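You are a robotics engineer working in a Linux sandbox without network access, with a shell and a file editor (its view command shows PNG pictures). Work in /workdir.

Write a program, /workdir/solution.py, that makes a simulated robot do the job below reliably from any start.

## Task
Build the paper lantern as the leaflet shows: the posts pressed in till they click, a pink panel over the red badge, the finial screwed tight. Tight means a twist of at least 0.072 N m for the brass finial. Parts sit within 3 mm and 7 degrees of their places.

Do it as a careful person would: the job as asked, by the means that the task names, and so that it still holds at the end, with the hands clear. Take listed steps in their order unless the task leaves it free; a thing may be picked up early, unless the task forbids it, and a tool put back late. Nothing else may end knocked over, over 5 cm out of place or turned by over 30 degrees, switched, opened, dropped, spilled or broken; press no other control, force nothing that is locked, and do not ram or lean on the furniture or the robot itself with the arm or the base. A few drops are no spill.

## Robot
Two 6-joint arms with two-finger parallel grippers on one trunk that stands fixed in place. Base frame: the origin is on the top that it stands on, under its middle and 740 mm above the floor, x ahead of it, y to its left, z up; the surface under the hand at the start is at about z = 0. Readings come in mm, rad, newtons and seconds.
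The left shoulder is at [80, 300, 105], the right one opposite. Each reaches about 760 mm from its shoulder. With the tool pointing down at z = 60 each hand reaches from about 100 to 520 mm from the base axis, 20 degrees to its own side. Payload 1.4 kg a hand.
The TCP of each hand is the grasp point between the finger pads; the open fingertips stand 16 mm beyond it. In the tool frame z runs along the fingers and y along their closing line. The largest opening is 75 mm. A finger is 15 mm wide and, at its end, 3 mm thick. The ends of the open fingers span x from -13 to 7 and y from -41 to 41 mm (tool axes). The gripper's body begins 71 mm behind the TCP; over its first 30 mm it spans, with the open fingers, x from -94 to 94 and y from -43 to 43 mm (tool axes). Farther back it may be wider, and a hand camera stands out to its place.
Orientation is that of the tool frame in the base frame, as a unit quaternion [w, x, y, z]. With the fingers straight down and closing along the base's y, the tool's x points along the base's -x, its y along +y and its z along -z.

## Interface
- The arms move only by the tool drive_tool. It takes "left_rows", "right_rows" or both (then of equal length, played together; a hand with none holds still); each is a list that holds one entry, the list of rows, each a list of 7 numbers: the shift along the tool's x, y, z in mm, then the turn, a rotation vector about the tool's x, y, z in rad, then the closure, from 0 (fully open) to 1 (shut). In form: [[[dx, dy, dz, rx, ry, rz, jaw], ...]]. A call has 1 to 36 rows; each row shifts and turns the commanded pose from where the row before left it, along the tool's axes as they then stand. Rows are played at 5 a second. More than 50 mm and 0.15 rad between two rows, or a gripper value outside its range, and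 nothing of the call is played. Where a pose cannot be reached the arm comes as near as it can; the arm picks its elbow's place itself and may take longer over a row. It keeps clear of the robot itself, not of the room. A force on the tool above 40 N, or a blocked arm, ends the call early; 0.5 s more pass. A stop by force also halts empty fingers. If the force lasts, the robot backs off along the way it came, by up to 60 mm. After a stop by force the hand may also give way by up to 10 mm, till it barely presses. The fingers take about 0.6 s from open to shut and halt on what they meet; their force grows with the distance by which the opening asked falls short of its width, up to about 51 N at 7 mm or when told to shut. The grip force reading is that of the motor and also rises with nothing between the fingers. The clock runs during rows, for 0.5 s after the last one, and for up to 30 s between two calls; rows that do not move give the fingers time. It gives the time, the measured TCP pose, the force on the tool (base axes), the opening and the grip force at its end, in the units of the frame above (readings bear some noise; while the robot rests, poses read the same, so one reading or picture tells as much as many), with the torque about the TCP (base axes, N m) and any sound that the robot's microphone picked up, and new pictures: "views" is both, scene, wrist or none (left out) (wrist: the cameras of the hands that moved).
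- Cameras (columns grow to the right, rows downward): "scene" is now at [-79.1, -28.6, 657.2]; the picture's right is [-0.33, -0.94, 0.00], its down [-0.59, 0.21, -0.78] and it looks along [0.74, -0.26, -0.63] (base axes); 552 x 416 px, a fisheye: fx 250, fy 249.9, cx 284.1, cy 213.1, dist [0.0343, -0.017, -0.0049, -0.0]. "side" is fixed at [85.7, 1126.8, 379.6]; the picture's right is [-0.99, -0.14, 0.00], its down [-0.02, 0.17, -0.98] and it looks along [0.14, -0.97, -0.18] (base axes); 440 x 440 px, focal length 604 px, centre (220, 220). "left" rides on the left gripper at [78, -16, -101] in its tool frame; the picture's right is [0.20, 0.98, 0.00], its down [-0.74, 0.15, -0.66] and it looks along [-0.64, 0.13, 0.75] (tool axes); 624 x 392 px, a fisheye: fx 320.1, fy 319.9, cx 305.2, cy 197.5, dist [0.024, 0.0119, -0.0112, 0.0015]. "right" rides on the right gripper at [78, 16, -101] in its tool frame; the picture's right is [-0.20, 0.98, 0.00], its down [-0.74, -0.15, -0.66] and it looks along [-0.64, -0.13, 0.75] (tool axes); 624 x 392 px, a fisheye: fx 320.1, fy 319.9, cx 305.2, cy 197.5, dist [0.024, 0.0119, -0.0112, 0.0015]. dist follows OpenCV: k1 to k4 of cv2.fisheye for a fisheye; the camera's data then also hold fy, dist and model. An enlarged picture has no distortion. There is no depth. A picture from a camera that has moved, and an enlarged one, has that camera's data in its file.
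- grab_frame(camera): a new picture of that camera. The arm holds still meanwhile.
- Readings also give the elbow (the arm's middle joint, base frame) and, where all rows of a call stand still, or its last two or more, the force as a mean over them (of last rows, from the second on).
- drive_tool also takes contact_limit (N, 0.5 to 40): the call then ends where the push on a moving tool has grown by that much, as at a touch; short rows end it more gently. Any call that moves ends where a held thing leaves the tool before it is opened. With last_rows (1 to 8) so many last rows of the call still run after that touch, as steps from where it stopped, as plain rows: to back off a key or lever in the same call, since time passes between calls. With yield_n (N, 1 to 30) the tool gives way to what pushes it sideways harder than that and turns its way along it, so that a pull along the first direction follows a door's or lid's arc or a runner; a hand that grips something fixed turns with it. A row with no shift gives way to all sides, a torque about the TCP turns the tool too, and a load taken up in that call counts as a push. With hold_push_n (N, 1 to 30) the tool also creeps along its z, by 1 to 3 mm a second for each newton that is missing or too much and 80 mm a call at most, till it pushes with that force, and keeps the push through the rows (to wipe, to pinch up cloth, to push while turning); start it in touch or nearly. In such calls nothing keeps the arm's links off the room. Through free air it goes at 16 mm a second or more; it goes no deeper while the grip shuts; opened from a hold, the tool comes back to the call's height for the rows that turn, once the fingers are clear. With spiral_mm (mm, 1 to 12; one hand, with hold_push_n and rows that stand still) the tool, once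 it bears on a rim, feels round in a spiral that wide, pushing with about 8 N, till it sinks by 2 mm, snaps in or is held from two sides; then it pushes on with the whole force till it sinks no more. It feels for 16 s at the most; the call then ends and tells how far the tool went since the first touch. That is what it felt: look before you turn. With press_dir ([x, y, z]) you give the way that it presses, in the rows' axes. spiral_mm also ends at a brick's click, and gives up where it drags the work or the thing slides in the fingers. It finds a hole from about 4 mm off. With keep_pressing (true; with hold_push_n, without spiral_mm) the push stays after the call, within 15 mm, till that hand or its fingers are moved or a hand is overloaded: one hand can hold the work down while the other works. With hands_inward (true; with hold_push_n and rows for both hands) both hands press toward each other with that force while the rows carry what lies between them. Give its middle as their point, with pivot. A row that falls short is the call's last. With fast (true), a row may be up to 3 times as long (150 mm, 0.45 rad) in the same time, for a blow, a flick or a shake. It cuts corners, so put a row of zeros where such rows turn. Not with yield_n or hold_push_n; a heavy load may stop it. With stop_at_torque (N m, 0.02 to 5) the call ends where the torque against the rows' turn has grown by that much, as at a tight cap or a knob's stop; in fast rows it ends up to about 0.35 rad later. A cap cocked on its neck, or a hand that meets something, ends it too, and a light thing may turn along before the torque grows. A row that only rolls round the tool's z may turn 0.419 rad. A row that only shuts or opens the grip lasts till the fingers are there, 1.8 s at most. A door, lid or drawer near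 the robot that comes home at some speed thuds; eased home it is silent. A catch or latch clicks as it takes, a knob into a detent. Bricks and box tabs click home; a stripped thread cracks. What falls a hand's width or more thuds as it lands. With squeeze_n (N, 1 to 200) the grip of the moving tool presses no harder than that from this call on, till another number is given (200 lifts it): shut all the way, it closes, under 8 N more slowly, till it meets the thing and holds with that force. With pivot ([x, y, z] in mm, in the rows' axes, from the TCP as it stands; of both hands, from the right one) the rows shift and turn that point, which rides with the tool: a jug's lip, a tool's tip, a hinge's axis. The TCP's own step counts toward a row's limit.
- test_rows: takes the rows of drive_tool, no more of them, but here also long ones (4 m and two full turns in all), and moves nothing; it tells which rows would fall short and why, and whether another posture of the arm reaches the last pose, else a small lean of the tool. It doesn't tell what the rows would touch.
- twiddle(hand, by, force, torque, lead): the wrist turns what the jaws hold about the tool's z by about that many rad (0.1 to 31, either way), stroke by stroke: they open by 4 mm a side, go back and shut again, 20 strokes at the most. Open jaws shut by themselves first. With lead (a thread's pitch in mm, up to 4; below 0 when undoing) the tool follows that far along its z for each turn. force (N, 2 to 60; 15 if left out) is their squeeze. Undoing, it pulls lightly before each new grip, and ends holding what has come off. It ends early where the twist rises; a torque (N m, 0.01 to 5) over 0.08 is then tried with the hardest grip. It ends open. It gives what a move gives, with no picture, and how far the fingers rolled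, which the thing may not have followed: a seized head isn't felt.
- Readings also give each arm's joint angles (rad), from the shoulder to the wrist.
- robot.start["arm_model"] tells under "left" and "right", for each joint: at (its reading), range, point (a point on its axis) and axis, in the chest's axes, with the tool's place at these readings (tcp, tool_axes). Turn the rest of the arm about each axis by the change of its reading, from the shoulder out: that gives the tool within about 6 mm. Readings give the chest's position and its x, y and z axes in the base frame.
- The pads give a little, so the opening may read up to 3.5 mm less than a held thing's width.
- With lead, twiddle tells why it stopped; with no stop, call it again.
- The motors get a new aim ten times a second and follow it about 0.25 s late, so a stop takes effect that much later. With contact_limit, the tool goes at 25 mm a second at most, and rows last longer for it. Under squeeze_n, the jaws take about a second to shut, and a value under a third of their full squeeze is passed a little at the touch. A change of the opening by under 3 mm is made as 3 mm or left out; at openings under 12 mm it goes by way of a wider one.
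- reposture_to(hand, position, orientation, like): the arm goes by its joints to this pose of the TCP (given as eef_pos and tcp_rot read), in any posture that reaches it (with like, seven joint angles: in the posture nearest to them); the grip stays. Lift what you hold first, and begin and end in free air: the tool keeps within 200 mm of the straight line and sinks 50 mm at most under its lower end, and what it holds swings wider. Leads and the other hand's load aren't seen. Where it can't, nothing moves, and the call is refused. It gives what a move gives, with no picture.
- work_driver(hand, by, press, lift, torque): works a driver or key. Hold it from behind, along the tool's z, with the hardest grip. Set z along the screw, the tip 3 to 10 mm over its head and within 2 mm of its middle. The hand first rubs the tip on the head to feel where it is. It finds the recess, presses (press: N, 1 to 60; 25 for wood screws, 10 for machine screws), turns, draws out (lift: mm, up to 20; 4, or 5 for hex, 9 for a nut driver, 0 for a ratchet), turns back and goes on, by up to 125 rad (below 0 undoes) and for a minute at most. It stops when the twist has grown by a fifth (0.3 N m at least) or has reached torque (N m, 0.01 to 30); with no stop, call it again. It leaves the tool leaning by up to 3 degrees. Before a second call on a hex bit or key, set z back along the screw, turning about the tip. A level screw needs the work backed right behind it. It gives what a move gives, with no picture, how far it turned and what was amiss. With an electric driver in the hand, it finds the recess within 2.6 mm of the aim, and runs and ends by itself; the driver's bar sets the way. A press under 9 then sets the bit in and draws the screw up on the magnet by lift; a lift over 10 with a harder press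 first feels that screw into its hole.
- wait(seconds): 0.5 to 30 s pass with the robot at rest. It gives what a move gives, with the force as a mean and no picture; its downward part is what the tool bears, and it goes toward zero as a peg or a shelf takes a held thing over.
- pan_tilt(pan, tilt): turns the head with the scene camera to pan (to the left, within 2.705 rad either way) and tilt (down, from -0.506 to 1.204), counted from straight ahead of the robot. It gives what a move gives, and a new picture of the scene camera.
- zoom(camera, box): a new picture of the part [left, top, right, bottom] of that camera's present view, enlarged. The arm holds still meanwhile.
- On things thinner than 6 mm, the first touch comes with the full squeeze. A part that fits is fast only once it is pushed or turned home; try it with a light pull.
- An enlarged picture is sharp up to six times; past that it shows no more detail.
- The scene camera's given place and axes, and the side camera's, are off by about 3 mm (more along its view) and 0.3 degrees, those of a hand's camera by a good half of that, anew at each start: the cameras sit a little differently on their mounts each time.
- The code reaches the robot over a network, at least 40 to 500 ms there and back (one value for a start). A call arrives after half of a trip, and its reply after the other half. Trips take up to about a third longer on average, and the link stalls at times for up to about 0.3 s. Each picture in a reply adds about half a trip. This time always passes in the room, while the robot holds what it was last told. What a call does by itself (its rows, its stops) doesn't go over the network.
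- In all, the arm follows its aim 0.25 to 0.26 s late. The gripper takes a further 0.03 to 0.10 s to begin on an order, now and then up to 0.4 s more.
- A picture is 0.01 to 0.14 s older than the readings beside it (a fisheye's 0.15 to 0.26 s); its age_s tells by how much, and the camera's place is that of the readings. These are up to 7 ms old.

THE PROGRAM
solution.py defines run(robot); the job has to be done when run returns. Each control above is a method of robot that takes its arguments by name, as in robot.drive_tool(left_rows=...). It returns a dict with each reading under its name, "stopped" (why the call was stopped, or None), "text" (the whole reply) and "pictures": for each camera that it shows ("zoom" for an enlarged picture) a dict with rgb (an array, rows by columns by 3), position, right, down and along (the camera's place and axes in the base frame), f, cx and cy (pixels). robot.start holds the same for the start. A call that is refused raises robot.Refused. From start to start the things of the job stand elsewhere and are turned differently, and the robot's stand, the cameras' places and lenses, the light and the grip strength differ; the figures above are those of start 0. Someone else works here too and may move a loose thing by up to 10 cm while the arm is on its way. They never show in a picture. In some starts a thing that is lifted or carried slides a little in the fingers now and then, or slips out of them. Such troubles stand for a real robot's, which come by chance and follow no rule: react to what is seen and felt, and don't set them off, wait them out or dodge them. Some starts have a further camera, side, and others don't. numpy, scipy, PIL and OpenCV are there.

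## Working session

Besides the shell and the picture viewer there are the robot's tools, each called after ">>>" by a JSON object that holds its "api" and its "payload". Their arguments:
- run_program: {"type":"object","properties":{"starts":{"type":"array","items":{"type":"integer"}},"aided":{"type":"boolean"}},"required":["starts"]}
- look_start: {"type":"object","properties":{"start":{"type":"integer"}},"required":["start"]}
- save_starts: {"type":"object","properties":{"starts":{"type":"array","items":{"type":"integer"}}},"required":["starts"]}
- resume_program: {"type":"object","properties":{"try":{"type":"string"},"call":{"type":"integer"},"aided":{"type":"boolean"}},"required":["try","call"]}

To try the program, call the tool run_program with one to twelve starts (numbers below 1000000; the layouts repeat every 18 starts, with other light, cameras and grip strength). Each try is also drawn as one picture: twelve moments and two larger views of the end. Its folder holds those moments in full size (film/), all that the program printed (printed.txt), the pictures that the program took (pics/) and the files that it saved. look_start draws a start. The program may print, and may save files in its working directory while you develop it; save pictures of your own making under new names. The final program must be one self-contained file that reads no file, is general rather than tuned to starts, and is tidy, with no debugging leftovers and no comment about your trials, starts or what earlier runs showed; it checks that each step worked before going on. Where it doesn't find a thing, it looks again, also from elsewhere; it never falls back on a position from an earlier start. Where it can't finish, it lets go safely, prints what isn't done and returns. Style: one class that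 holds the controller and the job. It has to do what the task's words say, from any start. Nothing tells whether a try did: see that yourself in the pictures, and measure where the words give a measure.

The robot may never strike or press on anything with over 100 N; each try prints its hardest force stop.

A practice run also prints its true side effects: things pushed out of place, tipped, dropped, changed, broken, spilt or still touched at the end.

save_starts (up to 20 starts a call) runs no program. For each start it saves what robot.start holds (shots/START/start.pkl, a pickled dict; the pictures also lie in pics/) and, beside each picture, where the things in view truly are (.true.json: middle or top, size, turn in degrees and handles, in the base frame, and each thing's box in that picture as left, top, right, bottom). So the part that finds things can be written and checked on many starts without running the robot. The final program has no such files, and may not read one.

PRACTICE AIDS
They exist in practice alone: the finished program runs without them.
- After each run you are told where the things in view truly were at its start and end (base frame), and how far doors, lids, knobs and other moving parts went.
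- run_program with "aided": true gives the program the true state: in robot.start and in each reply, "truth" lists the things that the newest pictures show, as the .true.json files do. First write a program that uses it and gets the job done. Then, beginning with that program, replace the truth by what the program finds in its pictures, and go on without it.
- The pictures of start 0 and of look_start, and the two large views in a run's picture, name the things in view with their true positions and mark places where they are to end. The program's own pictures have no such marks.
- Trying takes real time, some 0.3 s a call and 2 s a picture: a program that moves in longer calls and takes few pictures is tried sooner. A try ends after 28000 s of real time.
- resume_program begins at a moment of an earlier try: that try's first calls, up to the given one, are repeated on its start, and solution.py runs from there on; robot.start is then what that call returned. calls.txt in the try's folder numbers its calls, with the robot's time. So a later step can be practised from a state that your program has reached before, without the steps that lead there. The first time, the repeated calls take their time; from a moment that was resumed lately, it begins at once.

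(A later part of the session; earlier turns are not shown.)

```bash
cd /workdir && cat src/g_*.py src/h_*.py src/i_*.py
```

```text
    # ------------------------------------------------------------ keeping clear

    def obstacles(self, skip=()):
        """The table, the far side with the leaflet and crockery, the side bounds and the parts."""
        blocks = [block(2000, 2000, -500, 0), block(300, 2000, 0, 145, (832, 0)),
                  (pose((512, 0, 0), (0, 29 * DEG, 0)) @ pose((50, 0, 155)), np.array([50, 2000, 155])),
                  block(2000, 100, 0, 1500, (0, self.right_bound - 100)),
                  block(50, 50, 0, 110), (pose((0, 0, 100), (0, -12 * DEG, 0)), np.array([35, 35, 700]))]
        if self.left_bound is not None:
            blocks.append(block(1000, 300, 0, 58, (1180, self.left_bound + 300)))
        for name, part in self.parts.items():
            if name not in skip:
                T = self.where(name)
                blocks += [(T @ B, half) for B, half in self.kinds[part.kind].blocks]
        return blocks + self.racks

    def clearance(self, arm, Q, hand, blocks, other_arm=True):
        """The least free distance of the arm in each posture."""
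        middles, radii = body_balls(arm.foot.local, Q, hand)
        gaps = [(distance_to_block(middles[:, 2:], *B) - radii[2:]).min(1) for B in blocks]
        own = length(middles[:, 18:, None] - middles[:, None, :6]) - radii[18:, None] - radii[:6]
        gaps.append(own.min((1, 2)) - 10)
        if other_arm:
            other = self.other(arm)
            theirs, sizes = body_balls(other.foot.local, self.posture(other), HAND_BULK)
            between_arms = length(middles[:, :, None] - theirs[0]) - radii[:, None] - sizes
            gaps.append(between_arms.min((1, 2)) - 25)
        return np.min(gaps, 0)

    def other(self, arm):
        return self.arms['left' if arm.side == 'right' else 'right']

    def hand_with_load(self, arm):
        hand = hand_balls(arm.side, max(arm.width, 75 * (1 - arm.jaw)))
        if arm.load:
            balls = self.kinds[arm.load.kind].balls
            hand = np.r_[hand, np.c_[apply(arm.load.local, balls[:, :3]), balls[:, 3]]]
        return hand

    def room(self, arm, Q):
        return joint_room(Q - arm.offset - arm.sag * weight_torques(np.nan_to_num(Q)))

    def find_way(self, arm, goal):
        """Postures from here to the goal, joined by free straight moves of the joints."""
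        ends = np.array([self.posture(arm), goal])
        hand = self.hand_with_load(arm)
        blocks = self.obstacles([arm.load.name] if arm.load else [])
        tight = self.clearance(arm, ends, hand, blocks)
        places = tool_at(arm.foot.local, ends)[:, :3, 3]

        def free(Q):
            away = length(tool_at(arm.foot.local, Q)[:, None, :3, 3] - places)
            need = np.minimum((np.minimum(.7 * tight, tight - 1) + .15 * away).min(1), 22)
            return self.clearance(arm, Q, hand, blocks) > need

        def distance(a, b):
            return length((a - b) * [450, 400, 300, 200, 170, 100])

        def leg_is_free(a, b):
            return free(np.linspace(a, b, 3 + int(distance(a, b) / 14))).all()

        if leg_is_free(*ends):
            return [goal]
        for spread in (.12, .3, .5):
            share = np.clip(self.random.uniform(-.4, 1.4, (70, 1)), 0, 1)
            lifts = self.random.uniform(0, 1, (70, 1)) * [0, -.4, -.2, 0, 0, 0]
            stops = ends[0] + share * (goal - ends[0]) + lifts + spread * self.random.normal(size=(70, 6))
            stops = np.clip(stops, JOINT_LOW + .06 + arm.offset, JOINT_HIGH - .06 + arm.offset)
            stops = np.r_[ends, stops[free(stops)]]
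            cost = distance(stops[:, None], stops) + 60
            cost[0, 1] = cost[1, 0] = np.inf
            proven = set()
            for _ in range(120):
                before, way = dijkstra(cost, indices=1, return_predecessors=True)[1], [0]
                if before[0] < 0:
                    break
                while way[-1] != 1:
                    way.append(before[way[-1]])
                for leg in zip(way, way[1:]):
                    if leg not in proven and not leg_is_free(*stops[list(leg)]):
                        cost[leg] = cost[leg[::-1]] = np.inf
                        break
                    proven.add(leg)
                else:
                    return list(stops[way[1:]])
        raise Setback(f'no free way for the {arm.side} arm')

    # ------------------------------------------------------------ moving

    def play(self, arm, aims, rest=1, **options):
        """Plays commanded poses, one a row, and then rests for some rows."""
        aims = [arm.aim, *aims]
        aims += aims[-1:] * rest
        for i in range(0, len(aims) - 1, 36):
            batch = aims[i:i + 37]
            rows = [[*map(float, gap(a, b)), float(arm.jaw)] for a, b in zip(batch, batch[1:])]
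            reply = self.take(self.robot.drive_tool(**{arm.side + '_rows': [rows]}, **options))
            arm.aim = batch[-1]
            if reply['stopped']:
                arm.aim, arm.way = tool_at(ARM_FOOT[arm.side], arm.q), np.zeros(6)
            if arm.load and (arm.width < arm.hold.width / 2 or 'left the tool' in reply['text']):
                name = arm.load.name
                self.lose(arm.load)
                raise Setback(f'the {name} has slipped from the fingers')
            if reply['stopped']:
                raise Setback(f'the {arm.side} arm was {reply["stopped"]}')
        return reply

    def follow(self, arm, Q, rest=1, push=0., **options):
        """Moves through true postures, one a row, leading each joint by its friction and play."""
        commands, last = [], self.posture(arm)
        for q in Q:
            arm.way = np.where(abs(q - last) > 4e-4, np.sign(q - last), arm.way)
            commands.append(q + (JOINT_LAG + JOINT_PLAY) * arm.way)
            last = q
        commands = np.array(commands) - self.misreading(arm, np.asarray(Q)) + arm.trim + push
        commands = np.clip(commands, JOINT_LOW, JOINT_HIGH)
        aims = []
        for T in tool_at(ARM_FOOT[arm.side], commands):
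            last = aims[-1] if aims else arm.aim
            step = gap(last, T)
            count = int(max(length(step[:3]) / 46, length(step[3:]) / .14)) + 1
            aims += [between(last, T, k / count) for k in range(1, count)] + [T]
        reply = self.play(arm, aims, rest, **options)
        arm.missed = Q[-1] - self.posture(arm)
        return reply

    def travel(self, arm, goal):
        """Goes to a true posture by a free way."""
        last, stops = self.posture(arm), self.find_way(arm, goal)
        for stop in stops:
            poses = tool_at(arm.foot.local, np.linspace(last, stop, 11))
            steps = np.array([gap(a, b) for a, b in zip(poses, poses[1:])])
            rows = 3 + int(12 * max(length(steps[:, :3]).max() / 40, length(steps[:, 3:]).max() / .125))
            share = np.linspace(0, 1, rows + 1)[1:, None]
            share -= np.sin(2 * np.pi * share) / (2 * np.pi) * .25
            arm.trim = arm.trim * .6
            self.follow(arm, last + share * (stop - last), rest=int(stop is stops[-1]))
            last = stop

    def line_to(self, arm, T, step):
        """The true postures along the straight way to a tool pose, a step apart."""
        here = self.where(arm.side)
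        away = gap(here, T)
        count = 1 + int(max(length(away[:3]), 120 * length(away[3:])) / step)
        Q = joints_for(arm.foot.local, np.array([between(here, T, (k + 1) / count)
                                                 for k in range(count)]))
        if self.room(arm, Q).min() < -.01:
            raise Setback(f'the {arm.side} arm cannot reach')
        return Q

    def reach(self, arm, T):
        return self.line_to(arm, T, 1e4)[0]

    def glide(self, arm, T, step=8, **options):
        return self.follow(arm, self.line_to(arm, T, step), **options)

    def settle(self, arm, goal, within, point=(0, 0, 0), tries=5):
        """Works the joints' friction off till this point of the tool is where the goal has it."""
        T = tool_at(arm.foot.local, goal)
        for _ in range(tries):
            here = self.where(arm.side)
            off = length((apply(here, point) - apply(T, point)) * [1, 1, .4])
            if off < within and length(gap(here, T)[3:]) < .012 * within:
                return
            arm.trim = np.clip(arm.trim + .5 * arm.missed, -.04, .04)
            self.follow(arm, [goal])

    def set_jaws(self, arm, opening, **options):
        arm.jaw = 1 - opening / 75
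        return self.play(arm, [], rest=2, **options)

    def draw_back(self, arm, wider=0):
        """Opens the hand that stands round a part and draws it back as far as it can."""
        hold, arm.hold = arm.hold, None
        self.set_jaws(arm, hold.opening + wider)
        backs = np.array([raised(-back) for back in np.linspace(0, hold.back, 8)[1:]])
        Q = joints_for(arm.foot.local, self.where(arm.side) @ backs)
        Q = Q[np.minimum.accumulate(self.room(arm, Q)) > -.01]
        if len(Q):
            self.follow(arm, Q)

    # ------------------------------------------------------------ choosing grips

    def grips(self, kind, tilts=None):
        """Ways to hold an upright part: the tool's pose in its frame, where to let go, a cost."""
        hold, corners = HOLDS[kind], np.concatenate(self.kinds[kind].shape.solids)
        best, least, most = tilts or hold.tilts
        grips = []
        for rank, (height, x, z, let_go) in enumerate(hold.spots):
            for tilt in range(least, most + 1, 4):
                G = raised(height) @ tool_turn(0, tilt * DEG) @ pose((-x, 0, -z))
                if apply(inv(G), corners)[:, 2].min() > -63:
                    cost = (best - tilt) * .3 if tilt < best else tilt - best
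                    grips += [(turn @ G, let_go, cost + 7 * rank) for turn in turns(hold.sides)]
        return grips

    def eased(self, arm, T, foot, most):
        """Postures for tool poses, leant outward round a part's foot as little as the wrist needs.

        Also returns by how much they lean.
        """
        outward = spin(2, np.arctan2(*(foot - arm.foot.local[:3, 3])[1::-1]))
        outward[:3, 3] = foot
        leans = np.linspace(0, most, 1 + int(np.ceil(most / (.75 * DEG))))
        Q = joints_for(arm.foot.local, outward @ spin(1, -leans) @ inv(outward) @ T[..., None, :, :])
        best = (np.minimum(self.room(arm, Q), .045) - .02 * leans).argmax(-1)
        return np.take_along_axis(Q, best[..., None, None], -2)[..., 0, :], leans[best]

    def strain(self, arm, Q):
        """A cost for postures near a joint limit or far out, where the arm is softest."""
        room = self.room(arm, Q)
        Q = np.nan_to_num(Q)
        strain = (150 * np.maximum(.12 - room, 0) + 25 * np.maximum(1.3 - Q[..., 2], 0) ** 2
                  + 10 * np.maximum(Q[..., 1], 0) ** 2 + 5 * Q[..., 4] ** 2 + Q[..., 5] ** 2)
        return np.where(room > .03, strain, np.inf)

    def plan(self, part, seat, sides=ARM_FOOT, tilts=None):
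        """The best arm, grip and turn of the seat for putting a part on this seat (a world pose)."""
        hold, seat_turns = HOLDS[part.kind], turns(self.kinds[part.kind].ways)
        G, let_go, cost = (np.array(v) for v in zip(*self.grips(part.kind, tilts)))
        T, back = self.where(part.name), raised(-hold.back)
        picks = np.stack([T @ G @ back, T @ G, raised(hold.lift) @ T @ G], 1)
        seats = seat @ seat_turns @ G[:, None]
        loose = seats.copy()
        loose[..., 2, 3] += let_go[:, None]
        heights = [hold.entry + HOVER] + [height for height, _ in hold.leeway[1:-1]]
        options = []
        for side in sides:
            arm = self.arms[side]
            Qa = joints_for(arm.foot.local, picks)
            down, leans = zip(*(self.eased(arm, raised(h) @ seats, seat[:3, 3] + h * UP,
                                           np.interp(h, *zip(*hold.leeway)) * DEG) for h in heights))
            Qb = np.stack([*down, joints_for(arm.foot.local, loose),
                           joints_for(arm.foot.local, loose @ back)], 2)
            strain = self.strain(arm, Qb).max(2) + leans[0] / DEG
            strain[strain > np.sort(strain, 1)[:, 1:2]] = np.inf
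            total = (cost + self.strain(arm, Qa).max(1))[:, None] + 1.5 * strain
            options += [(total[g, k], side, g, k, Qa[g], Qb[g, k])
                        for g, k in zip(*np.nonzero(np.isfinite(total)))]
        blocks = self.obstacles([part.name])
        best = None
        for total, side, g, k, Qa, Qb in sorted(options, key=lambda option: option[0])[:200]:
            if best and total > best.cost:
                break
            arm = self.arms[side]
            free = self.clearance(arm, np.r_[Qa, Qb], hand_balls(side, hold.opening), blocks, False).min()
            total += 3 * max(hold.free + 6 - free, 0)
            if free > hold.free and not (best and best.cost < total):
                best = Record(cost=total, arm=arm, grip=G[g], turn=seat_turns[k], let_go=let_go[g])
        return best
    # ------------------------------------------------------------ places for the arms

    def viewpoints(self, arm, point, near, far, margin):
        """Free postures from which the hand's camera sees the point over its fingers."""
        Q = self.random.uniform([-.7, -.6, .8, .5, -.7, -1.6], [.7, 1.1, 2.4, 1.45, .7, 1.6], (15000, 6))
        Q[:, 0] += np.arctan2(*(point - arm.foot.local[:3, 3])[1::-1])
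        C = tool_at(arm.foot.local, Q) @ arm.mount
        seen = np.einsum('nij,ni->nj', C[:, :3, :3], point - C[:, :3, 3])
        Q = Q[(length(seen) > near) & (length(seen) < far) & (unit(seen) @ unit(np.array([0, -.25, 1])) > .97)
              & (C[:, 2, 3] - point[2] > .65 * length(seen)) & (self.room(arm, Q) > .05)]
        if len(Q):
            Q = Q[self.clearance(arm, Q, self.hand_with_load(arm), self.obstacles()) > margin]
        return Q

    def park(self, arm, points, worth=1., berth=0):
        """Puts an arm where it hides the least of these points from the head, and keeps off them."""
        outward = 1 if arm.side == 'left' else -1
        Q = np.array([self.posture(arm)] + [
            (outward * swing, *rest, 0, 0) for swing in np.arange(-.9, 1.6, .15)
            for rest in ((-.6, 1.9, 1.2), (-.2, 1.6, 1.3), (.15, 1.2, 1.3))])
        free = self.clearance(arm, Q, self.hand_with_load(arm), self.obstacles())
        middles, radii = body_balls(arm.foot.local, Q, HAND_BULK)
        eye, worth = self.head[:3, 3], worth * np.ones(len(points))
        cost = np.array([behind_balls(points - eye, balls - eye, radii + 25) @ worth
                         for balls in middles]) / worth.sum() * 100
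        cost += 1e3 * (free < min(free[0], 12)) + 5 * np.maximum(25 - free, 0) + 1.5 * length(Q - Q[0]) + 3 * (np.arange(len(Q)) > 0)
        if berth:
            nearest = (length(middles[:, 2:, None] - points) - radii[2:, None]).min((1, 2))
            cost += .5 * np.maximum(berth - nearest, 0)
        if cost.argmin():
            self.travel(arm, Q[cost.argmin()])

    def make_way(self, arm, *names):
        """Parks the other arm clear of this one's work between the named parts."""
        places = np.array([self.middle(name) for name in names])
        path = np.linspace(places[0], places[-1], 5)
        self.park(self.other(arm), np.concatenate([path + (60 * a, 60 * b, z) for a, b in CORNERS
                                                   for z in (0, 150)]), berth=200)

    def look(self, camera, names, radius=0):
        """Takes a picture and measures the named parts in it; tells for each if it is there."""
        picture = self.snap(camera, self.middle(names[0]), radius)
        return [self.measure(picture, name) for name in names]

    def calibrate(self, arm, views=4):
        """Learns an arm's errors by looking at the base from several postures."""
        seen = []
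        arm.jaw = 0
        for _ in range(2 * views):
            Q = self.viewpoints(arm, self.middle('base'), 190, 330, 25 if seen else 45)
            if not len(Q):
                continue
            merit = -length(Q - self.posture(arm))
            if seen:
                merit = .3 * merit + length((Q[:, None] - seen) * [2, 1.5, 1.5, 1.5, 1.5, .8]).min(1)
            self.travel(arm, Q[merit.argmax()])
            picture = self.snap(arm.side)
            if self.measure(picture, 'base', least=.62, tries=12):
                seen.append(self.posture(arm))
                self.read_badge(picture)
                for name in self.parts:
                    if name != 'base' and self.parts[name].kind in ('post', 'frame', 'roof', 'light'):
                        self.measure(picture, name, least=.7, tries=1)
            if len(seen) == views:
                arm.calibrated = True
                return
        raise Setback(f'the {arm.side} camera does not find the base')
```

```bash
cd /workdir && cat src/j_*.py src/k_*.py
```

```text
    # ------------------------------------------------------------ picking and placing

    def sight_loose(self, arm, part):
        """Measures a part before it is taken; if it is not there, it counts as lost."""
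        self.doubt(part, [1, 1, .3, .005, .005, .01], pose(part.local[:3, 3]))
        if not (self.look(arm.side, [part.name])[0] or self.look('scene', [part.name], 110)[0]):
            self.lose(part)
            raise Setback(f'the {part.name} is not where it was')

    def pick(self, part, arm, grip):
        hold = HOLDS[part.kind]
        back = raised(-hold.back)
        arm.jaw = 1 - hold.opening / 75
        self.travel(arm, self.reach(arm, self.where(part.name) @ grip @ back))
        self.sight_loose(arm, part)
        self.settle(arm, self.reach(arm, self.where(part.name) @ grip @ back), 4)
        arm.hold = hold
        self.glide(arm, self.where(part.name) @ grip)
        if self.look(arm.side, [part.name])[0] is False:
            self.sight_loose(arm, part)
        self.settle(arm, self.reach(arm, self.where(part.name) @ grip), 1.3)
        off = gap(grip, inv(self.where(part.name)) @ self.where(arm.side))
        self.set_jaws(arm, 0, squeeze_n=hold.squeeze)
        if abs(arm.width - hold.width) > min(4, hold.width / 2):
            self.lose(part)
            raise Setback(f'the {part.name} is not in the fingers')
        arm.load, part.buried, part.origin = part, -20, self.where(arm.side)
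        self.attach(part, arm.side, inv(grip @ nudge(off * [1, 0, 1, 0, 1, 0])),
                    [1.2, .3, 1.2, .008, .04, .008], np.eye(4))
        self.glide(arm, raised(hold.lift) @ self.where(arm.side), step=5)

    def seat_of(self, part):
        return self.where('base') @ part.seat

    def off_seat(self, part):
        return gap(self.seat_of(part), self.where(part.name))

    def height(self, part):
        return self.off_seat(part)[2]

    def over_seat(self, arm, height, cant=0, shift=0):
        """The true posture that has the held part at this height over its seat.

        With a cant, that is the height of its lower corner, which is shifted outward.
        """
        part, side = arm.load, np.sign(cant)
        corner = pose((side * self.kinds[part.kind].shape.half[0], 0, 0))
        lead = self.seat_of(part) @ pose((*arm.aside + (side * shift, 0), height)) @ corner
        q = self.eased(arm, lead @ spin(1, cant) @ inv(part.local @ corner), lead[:3, 3], 16 * DEG)[0]
        if self.room(arm, q) < -.01:
            raise Setback(f'the {arm.side} arm cannot reach')
        return q

    def lower(self, arm, height, step=3):
        """Moves the held part up or down over its seat."""
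        here = self.height(arm.load)
        heights = np.linspace(here, height, 2 + int(abs(height - here) / step))[1:]
        self.follow(arm, [self.over_seat(arm, h) for h in heights])

    def sight_lantern(self, pictures):
        """Measures the base, which any touch may have shifted, and what is fixed on it."""
        base = self.parts['base']
        self.doubt(base, [.3, .3, 0, 0, 0, .004], base.local)
        seen = self.measure_movable(pictures, base, [5, 5, 0, 0, 0, .06], base.local)
        seen += [self.measure(picture, part.name, tries=2) for picture in pictures
                 for part in self.parts.values() if part.parent == 'base' and part.kind in ('post', 'frame')]
        if False in seen and not any(seen):
            self.lose(base)
            raise Setback('the base is not where it was')

    def sight_load(self, arm):
        """Measures the lantern and the held part, which may have slid, with two cameras."""
        part = arm.load
        point = (self.middle(part.name) + self.seat_of(part)[:3, 3]) / 2
        pictures = self.snap('scene', point, 125), self.snap(arm.side)
        self.sight_lantern(pictures)
        self.doubt(part, [.7, .05, .7, .001, .015, .001])
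        twirl = .08 if arm.hold.sides > 4 else .005
        return any(self.measure_movable(pictures, part, [5, .3, 5, .005, .08, twirl], np.eye(4)))

    def show_face(self, arm, q):
        """Measures the held panel near this posture, but turned so that the head sees its face."""
        Q = q + self.random.normal(size=(400, 6)) * [.1, .12, .12, .15, .35, .5]
        Q = Q[self.room(arm, Q) > .03]
        Q = np.r_[[q], Q[self.clearance(arm, Q, self.hand_with_load(arm), self.obstacles([arm.load.name])) > 12]]
        middles, radii = body_balls(arm.foot.local, Q, hand_balls(arm.side, arm.width))
        eye, P = self.head[:3, 3], tool_at(arm.foot.local, Q) @ arm.load.local
        faces = apply(P, [(x, 0, z) for x in (-36, 0, 36) for z in (0, 20, 40, 60)]) - eye
        shown = [(~behind_balls(face, balls - eye, radii + 4)).mean() for face, balls in zip(faces, middles)]
        merit = np.minimum(shown * abs((unit(faces.mean(1)) * P[:, :3, 1]).sum(1)), .45) - .1 * length(Q - q)
        if merit[0] < min(.35, merit.max()):
            self.travel(arm, Q[merit.argmax()])
            self.sight_load(arm)

    def bear_down(self, arm, force, rest=2):
        """Bears down on the held part where it belongs."""
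        q = self.over_seat(arm, 0)
        twists = joint_twists(arm.foot.local, q)
        foot = self.seat_of(arm.load)[:3, 3]
        torques = -force * 1e-3 * (twists[:3] + np.cross(twists[3:].T, foot).T)[2]
        self.follow(arm, [q], rest, push=torques / JOINT_STIFFNESS)

    def line_up(self, arm, height, within, *canted):
        """Comes down to this height over the seat till the part is in line.

        So the joints already run the way they will when it enters.
        """
        Q = [self.over_seat(arm, height + h, *canted) for h in (7, 7, 4.5, 2, 0)]
        goal = (tool_at(arm.foot.local, Q[-1]) @ arm.load.local)[:3, 3]
        for _ in range(5):
            self.follow(arm, Q)
            if length((self.where(arm.load.name)[:3, 3] - goal) * [1, 1, .3]) < within:
                return
            arm.trim = np.clip(arm.trim + .6 * arm.missed, -.04, .04)

    def drop_in(self, arm, aside):
        """Lowers the held part straight into its opening. Tells if it went in."""
        hold = arm.hold
        self.travel(arm, self.over_seat(arm, hold.entry + HOVER + 3))
        self.sight_load(arm)
        arm.aside = aside
        self.line_up(arm, hold.entry + 4, hold.within * .8)
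        self.lower(arm, max(hold.entry - 11, 0))
        return 'snap' in self.heard or self.height(arm.load) < max(hold.entry - 6, hold.entry / 2)

    def slot_in(self, arm, aside):
        """Puts one corner of the held panel into its groove, bears it against the groove's floor
        and rights the panel as it sinks. Tells if it went in.
        """
        part, top = arm.load, arm.hold.entry
        canted = self.seat_of(part) @ raised(top + HOVER) @ spin(1, np.array([-CANT, CANT]))
        cant = (-CANT, CANT)[self.room(arm, joints_for(arm.foot.local, canted @ inv(part.local))).argmax()]
        self.show_face(arm, self.over_seat(arm, top + HOVER + 5, cant))
        self.travel(arm, self.over_seat(arm, top + HOVER + 5, cant))
        self.sight_load(arm)
        arm.aside = aside
        self.line_up(arm, top + 4, arm.hold.within, cant, -2)
        way = [(-1, 1, -2), (2, 1, -2), (4.5, 1, -2), (5, 1, -2), (5.5, 1, 1), (6, 1, 3.5), (6, 1, 3.5),
               (8, .7, 3.5), (11, .45, 3), (14, .25, 2)]
        self.follow(arm, [self.over_seat(arm, top - depth, cant * share, shift) for depth, share, shift in way])
        return self.height(part) + 37 * abs(self.off_seat(part)[4]) < top - 3.5

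    def enter(self, arm):
        """Brings the held part into its opening, feeling a little to the sides if it is stopped."""
        part, hold = arm.load, arm.hold
        for aside in hold.within * np.array(FEELING):
            arm.aside = np.zeros(2)
            if length(self.off_seat(part)[:2]) < 30 and self.height(part) < hold.entry + HOVER:
                self.lower(arm, hold.entry + HOVER + 4, step=5)
            if (self.slot_in if part.kind == 'panel' else self.drop_in)(arm, aside):
                return
        raise Setback(f'the {part.name} does not go in', weight=3)

    def press_in(self, arm):
        """Bears down on the held post, harder and harder, till it clicks."""
        for force in (8, 13, 18, 24, 30, 36, 42):
            if 'snap' not in self.heard:
                self.bear_down(arm, force)
        self.bear_down(arm, 0)
        if 'snap' not in self.heard:
            raise Setback(f'the {arm.load.name} does not click')

    def check_seat(self, arm, part):
        """Measures how a part that has been let go sits. If badly, it counts as loose again."""
        pictures = self.snap('scene', self.middle(part.name), 125), self.snap(arm.side)
        self.sight_lantern(pictures)
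        seen = self.measure_movable(pictures, part, [2, 2, 6, .05, .05, .05], part.seat)
        if False in seen and not any(seen) and part.kind in LOOKS:
            self.lose(part)
            raise Setback(f'the {part.name} is not in its place')
        off = gap(part.seat, part.local)
        if length(off[:3]) > 2.8 or length(off[3:]) > 6 * DEG:
            self.attach(part, None, self.where(part.name), [1, 1, 1, .01, .01, .02])
            raise Setback(f'the {part.name} sits badly')

    def place(self, arm):
        """Puts the held part on its seat, lets go and checks how it sits."""
        part, hold = arm.load, arm.hold
        self.heard = ''
        self.enter(arm)
        for height in [h for h in (82, 52, 26) if part.let_go + 9 < h < self.height(part)] + [part.let_go]:
            self.lower(arm, height, step=5)
            if self.height(part) > height + 7 and 'snap' not in self.heard:
                raise Setback(f'the {part.name} sticks')
        if part.kind == 'post':
            self.press_in(arm)
        elif hold.press:
            self.bear_down(arm, hold.press)
            self.bear_down(arm, 0)
        arm.load = None
        self.attach(part, 'base', part.seat, [.6, .6, .8, .008, .008, .015])
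        self.draw_back(arm)
        self.check_seat(arm, part)

    def put_back(self, arm):
        """Sets the held part down where it was taken."""
        part, hold = arm.load, arm.hold
        arm.aside = np.zeros(2)
        if part.seat is not None and length(self.off_seat(part)[:2]) < 30:
            self.lower(arm, hold.entry + HOVER + 4, step=5)
        over = self.reach(arm, raised(hold.lift) @ part.origin)
        self.travel(arm, over)
        self.settle(arm, over, 1)
        self.glide(arm, part.origin, step=4)
        self.lose(part)
        self.draw_back(arm)
    # ------------------------------------------------------------ finding the parts

    def patches(self, picture, kind):
        """The places on the table where a patch of a part's colour and size shows, with a merit."""
        step, look, hides = 3, LOOKS[kind], self.hider(picture['node'], kind)
        grid = np.stack(np.meshgrid(np.arange(0, 600., step), np.arange(-800, 750., step),
                                    look.height), -1)[:, :, 0]
        points = apply(inv(self.where(picture['node'])), grid)
        mask = tinted(picture, project(picture, points), look.tints) & (points[..., 2] > 0)
        mask[mask] = ~hides(points[mask])
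        near, wide = (cv2.GaussianBlur(mask.astype(np.float32), (0, 0), look.radius * k / step)
                      for k in (.6, 1.4))
        merit = near - .7 * wide
        peaks = (merit == cv2.dilate(merit, np.ones((15, 15)))) & (merit > .05) & (grid[..., 0] < 535)
        if self.left_bound is not None:
            peaks &= grid[..., 1] < self.left_bound
        return zip(merit[peaks], grid[peaks] * [1, 1, 0])

    def fit_loose(self, picture, kind, place):
        """The best fit of a loose part near this place; its merit counts edges and colour."""
        look, shape = LOOKS[kind], self.kinds[kind].shape
        C, hides = self.where(picture['node']), self.hider(picture['node'], kind)
        view, trials = suited(picture, kind), []
        for stance in look.stances:
            T = inv(C) @ pose(place) @ stance
            axes = adjoint(inv(stance) @ pose(stance[:3, 3]))
            reach = picture['f'] * (6 + .7 * look.radius) / length(T[:3, 3])
            T, merit = slide_onto_edges(view, shape, T, axes[:, :2] @ axes[:, :2].T, hides, reach)
            trials.append((merit, T, axes @ np.diag(look.doubt ** 2) @ axes.T))
        trials.sort(key=lambda trial: -trial[0])
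        fits = [fit_outline(view, shape, T, spread, hides, 1) for _, T, spread in trials[:5]]
        fits = [fit for fit in fits if fit and fit.shown > 50]
        for fit in fits:
            rim, outward = fit.line.pixels[fit.line.rim], fit.line.normal[fit.line.rim]
            inside, outside = (tinted(picture, rim + way * outward, look.tints) for way in (-4, 4))
            colour = (inside.sum() - outside.sum()) / max(len(rim), 1)
            fit.merit += .4 * min(colour, .6) if kind != 'kit' else .15
            fit.share = fit.line.size.sum() / outline(view, shape, fit.T, lambda points: np.zeros(len(points), bool)).size.sum()
            fit.T = C @ fit.T
        return max(fits, key=lambda fit: fit.merit, default=None)

    def confirm(self, picture, kind, place):
        """Fits a loose part near this place, closely; if it is there, it joins the estimate."""
        fit = self.fit_loose(picture, kind, place)
        shape, faint = self.kinds[kind].shape, self.kinds[kind].faint
        if not fit or fit.merit < .7 - faint:
            return False
        if picture['node'] == 'scene':
            middle = apply(fit.T, shape.middle)
            picture = self.snap('scene', middle, 1.15 * length(shape.half) + 35)
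            fit = self.fit_loose(picture, kind, place if kind == 'kit' else middle * [1, 1, 0])
        if not fit or fit.merit < .84 - faint or fit.share < .6:
            return False
        T, look = fit.T, LOOKS[kind]
        if kind == 'base' and 'base' in self.nodes:
            T = T @ spin(2, np.round((heading(self.where('base')) - heading(T)) / (np.pi / 2)) * np.pi / 2)
        self.add_part(kind, kind, T, np.r_[8, 8, look.doubt[2:]])
        if not self.measure(picture, kind) or (kind == 'kit' and not self.unpack_kit(picture)):
            self.parts.pop(kind, None)
            return False
        if kind == 'base':
            self.read_badge(picture)
        if kind == 'roof':
            if lean(T) < .03 and abs(T[2, 3] - BOARD) < 4:
                self.rests_on(kind, BOARD)
            if self.spare is None:
                self.spare = self.where(kind)[:3, 3]
            self.right_bound = min(self.right_bound, T[1, 3] - 290)
        if kind == 'finial' and lean(T) < .2 and self.spare is not None and length(T[:3, 3] - self.spare) < 40:
            self.rests_on(kind, self.spare[2])
        self.right_bound = min(self.right_bound, T[1, 3] - 120)
        return True

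    def unpack_kit(self, picture):
        """Takes the posts and panels of their board as parts, if the panels' colours show."""
        kit, C = self.where('kit'), self.where(picture['node'])
        sorts = []
        for x in RACK_PLACES:
            rim = apply(inv(C) @ kit, [(x + 2, 112 + y, z) for y in (-32, 32) for z in range(92, 114, 3)])
            pink, green = (tinted(picture, project(picture, rim), [tint]).sum() for tint in (PINK, GREEN))
            sorts.append('pink panel' if pink > green else 'green panel' if green > pink else None)
        left_over = [sort for sort in ('pink panel', 'green panel') if sorts.count(sort) < 2]
        if sorts.count(None) == len(left_over) == 1:
            sorts[sorts.index(None)] = left_over[0]
        if not sorts.count('pink panel') == sorts.count('green panel') == 2:
            return False
        del self.parts['kit']
        self.left_bound = kit[1, 3] + 200
        self.racks = [(kit @ T, half) for T, half in
                      [block(150, 120, 0, 8, (0, 72)), block(142, 14, 0, 24)]
                      + [block(11, 34, 0, 27, (x, 112)) for x in RACK_PLACES]]
        for k, (x, sort) in enumerate(zip(RACK_PLACES, sorts), 1):
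            post = self.add_part(f'post {k}', 'post', pose((x, 0, 12)), [.7, .7, .5, .01, .01, .02], 'kit')
            post.buried, post.home = 26, post.local
            panel = self.add_part(f'{sort} {k}', 'panel', pose((x, 112, 8), (0, 0, -np.pi / 2)),
                                  [.8, 1.5, .5, .01, .04, .02], 'kit')
            panel.buried, panel.home, panel.sort = 29, panel.local, sort
        return True

    def read_badge(self, picture):
        """Turns the base's frame so that its badge is on the -y side, once the badge shows."""
        if self.badge_seen:
            return
        base = self.parts['base']
        spots = [(x, -56.5, z) for x in range(-15, 16, 5) for z in (12, 15, 18)]
        for turn in turns(4):
            T = inv(self.where(picture['node'])) @ base.local @ turn
            facing = inv(T)[1, 3] < -80
            if facing and tinted(picture, project(picture, apply(T, spots)), [RED]).mean() > .4:
                A = adjoint(inv(turn))
                base.local, self.badge_seen = base.local @ turn, True
                self.covariance[base.states] = A @ self.covariance[base.states]
                self.covariance[:, base.states] = self.covariance[:, base.states] @ A.T
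                return

    def search_pictures(self, pictures, kinds):
        """Looks for the kinds in the pictures. Returns the missing ones and doubtful places."""
        missing, doubtful = [], []
        for kind in kinds:
            found = sorted(((merit, k, place) for k, picture in enumerate(pictures)
                            for merit, place in self.patches(self.recall(picture), kind)),
                           key=lambda patch: -patch[0])
            if not any(self.confirm(self.recall(pictures[k]), kind, place) for _, k, place in found[:5]):
                missing.append(kind)
                doubtful += [(place, LOOKS[kind].radius + 50) for _, _, place in found[:1]]
        return missing, doubtful

    def find(self, kinds, near=None):
        """Looks for loose parts over the table, round after round with the arms elsewhere."""
        table = np.array([(x, y, 20.) for x in range(70, 520, 30) for y in range(-690, 620, 30)])
        worth = np.ones(len(table)) if near is None else .02 + (length(table - near) < 150)
        for round_ in range(7):
            if self.left_bound is not None:
                worth *= table[:, 1] < self.left_bound
            for arm in self.arms.values():
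                self.park(arm, table, worth)
            shown = ~self.hider('scene', None)(apply(inv(self.where('scene')), table))
            pictures = []
            for y in (-500, -180, 150, 450):
                tile = shown & (abs(table[:, 1] - y) < 180)
                if worth[tile].sum() > .1 * worth[shown].sum():
                    pictures.append(self.snap('scene', np.array([290., y, 30]), 270))
                    worth[tile] *= .15
            kinds, doubtful = self.search_pictures(pictures, kinds)
            if kinds and round_ > 1 and 'base' in self.parts:
                spot = table[np.argmax(worth + worth.max() * self.random.uniform(0, .3, len(worth)))]
                worth[length(table - spot) < 120] *= .15
                kinds = self.search_pictures(self.peer_at(spot), kinds)[0]
            if not kinds:
                return
            worth /= worth.mean()
            for place, radius in doubtful:
                worth += 3 * (length(table - place) < radius)
        raise Setback('cannot find the ' + ', the '.join(kinds), weight=4)

    def find_again(self, part, near):
        """Looks for a lost part: one from the board first where it stood, then over the table."""
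        if part.kind in LOOKS:
            return self.find([part.kind], near)
        sort = part.sort
        for arm in self.arms.values():
            self.park(arm, apply(self.where('kit') @ part.home, self.kinds[part.kind].balls[:, :3]))
        self.add_part(part.name, part.kind, part.home, [2, 2, 1, .02, .04, .03], 'kit')
        part.sort, part.buried = sort, 28
        if not self.look('scene', [part.name], 110)[0]:
            del self.parts[part.name]
            raise Setback(f'cannot find the {part.name}', weight=4)

    def peer_at(self, point):
        """Pictures of a place from the hand that is nearer to it."""
        arm = self.arms['left' if point[1] > 0 else 'right']
        Q = self.viewpoints(arm, point, 200, 400, 50)
        if arm.load or not len(Q):
            return []
        arm.jaw = 0
        self.travel(arm, Q[length(Q - self.posture(arm)).argmin()])
        return [self.snap(arm.side)]

    def survey(self):
        """Lifts the hands over whatever may stand on the table, and finds the parts."""
        if not self.racks:
            self.racks = [block(200, 2000, 0, 142, (350, 0))]
            for arm in self.arms.values():
                lifts = np.linspace(0, .3, 5)[1:, None] * [0, 1, 0, 0, 0, 0]
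                self.follow(arm, self.posture(arm) - lifts, 0)
        self.find(self.unseen())

    def unseen(self):
        seen = list(self.parts) + ['kit'] * (self.left_bound is not None)
        return [kind for kind in LOOKS if kind not in seen]
```

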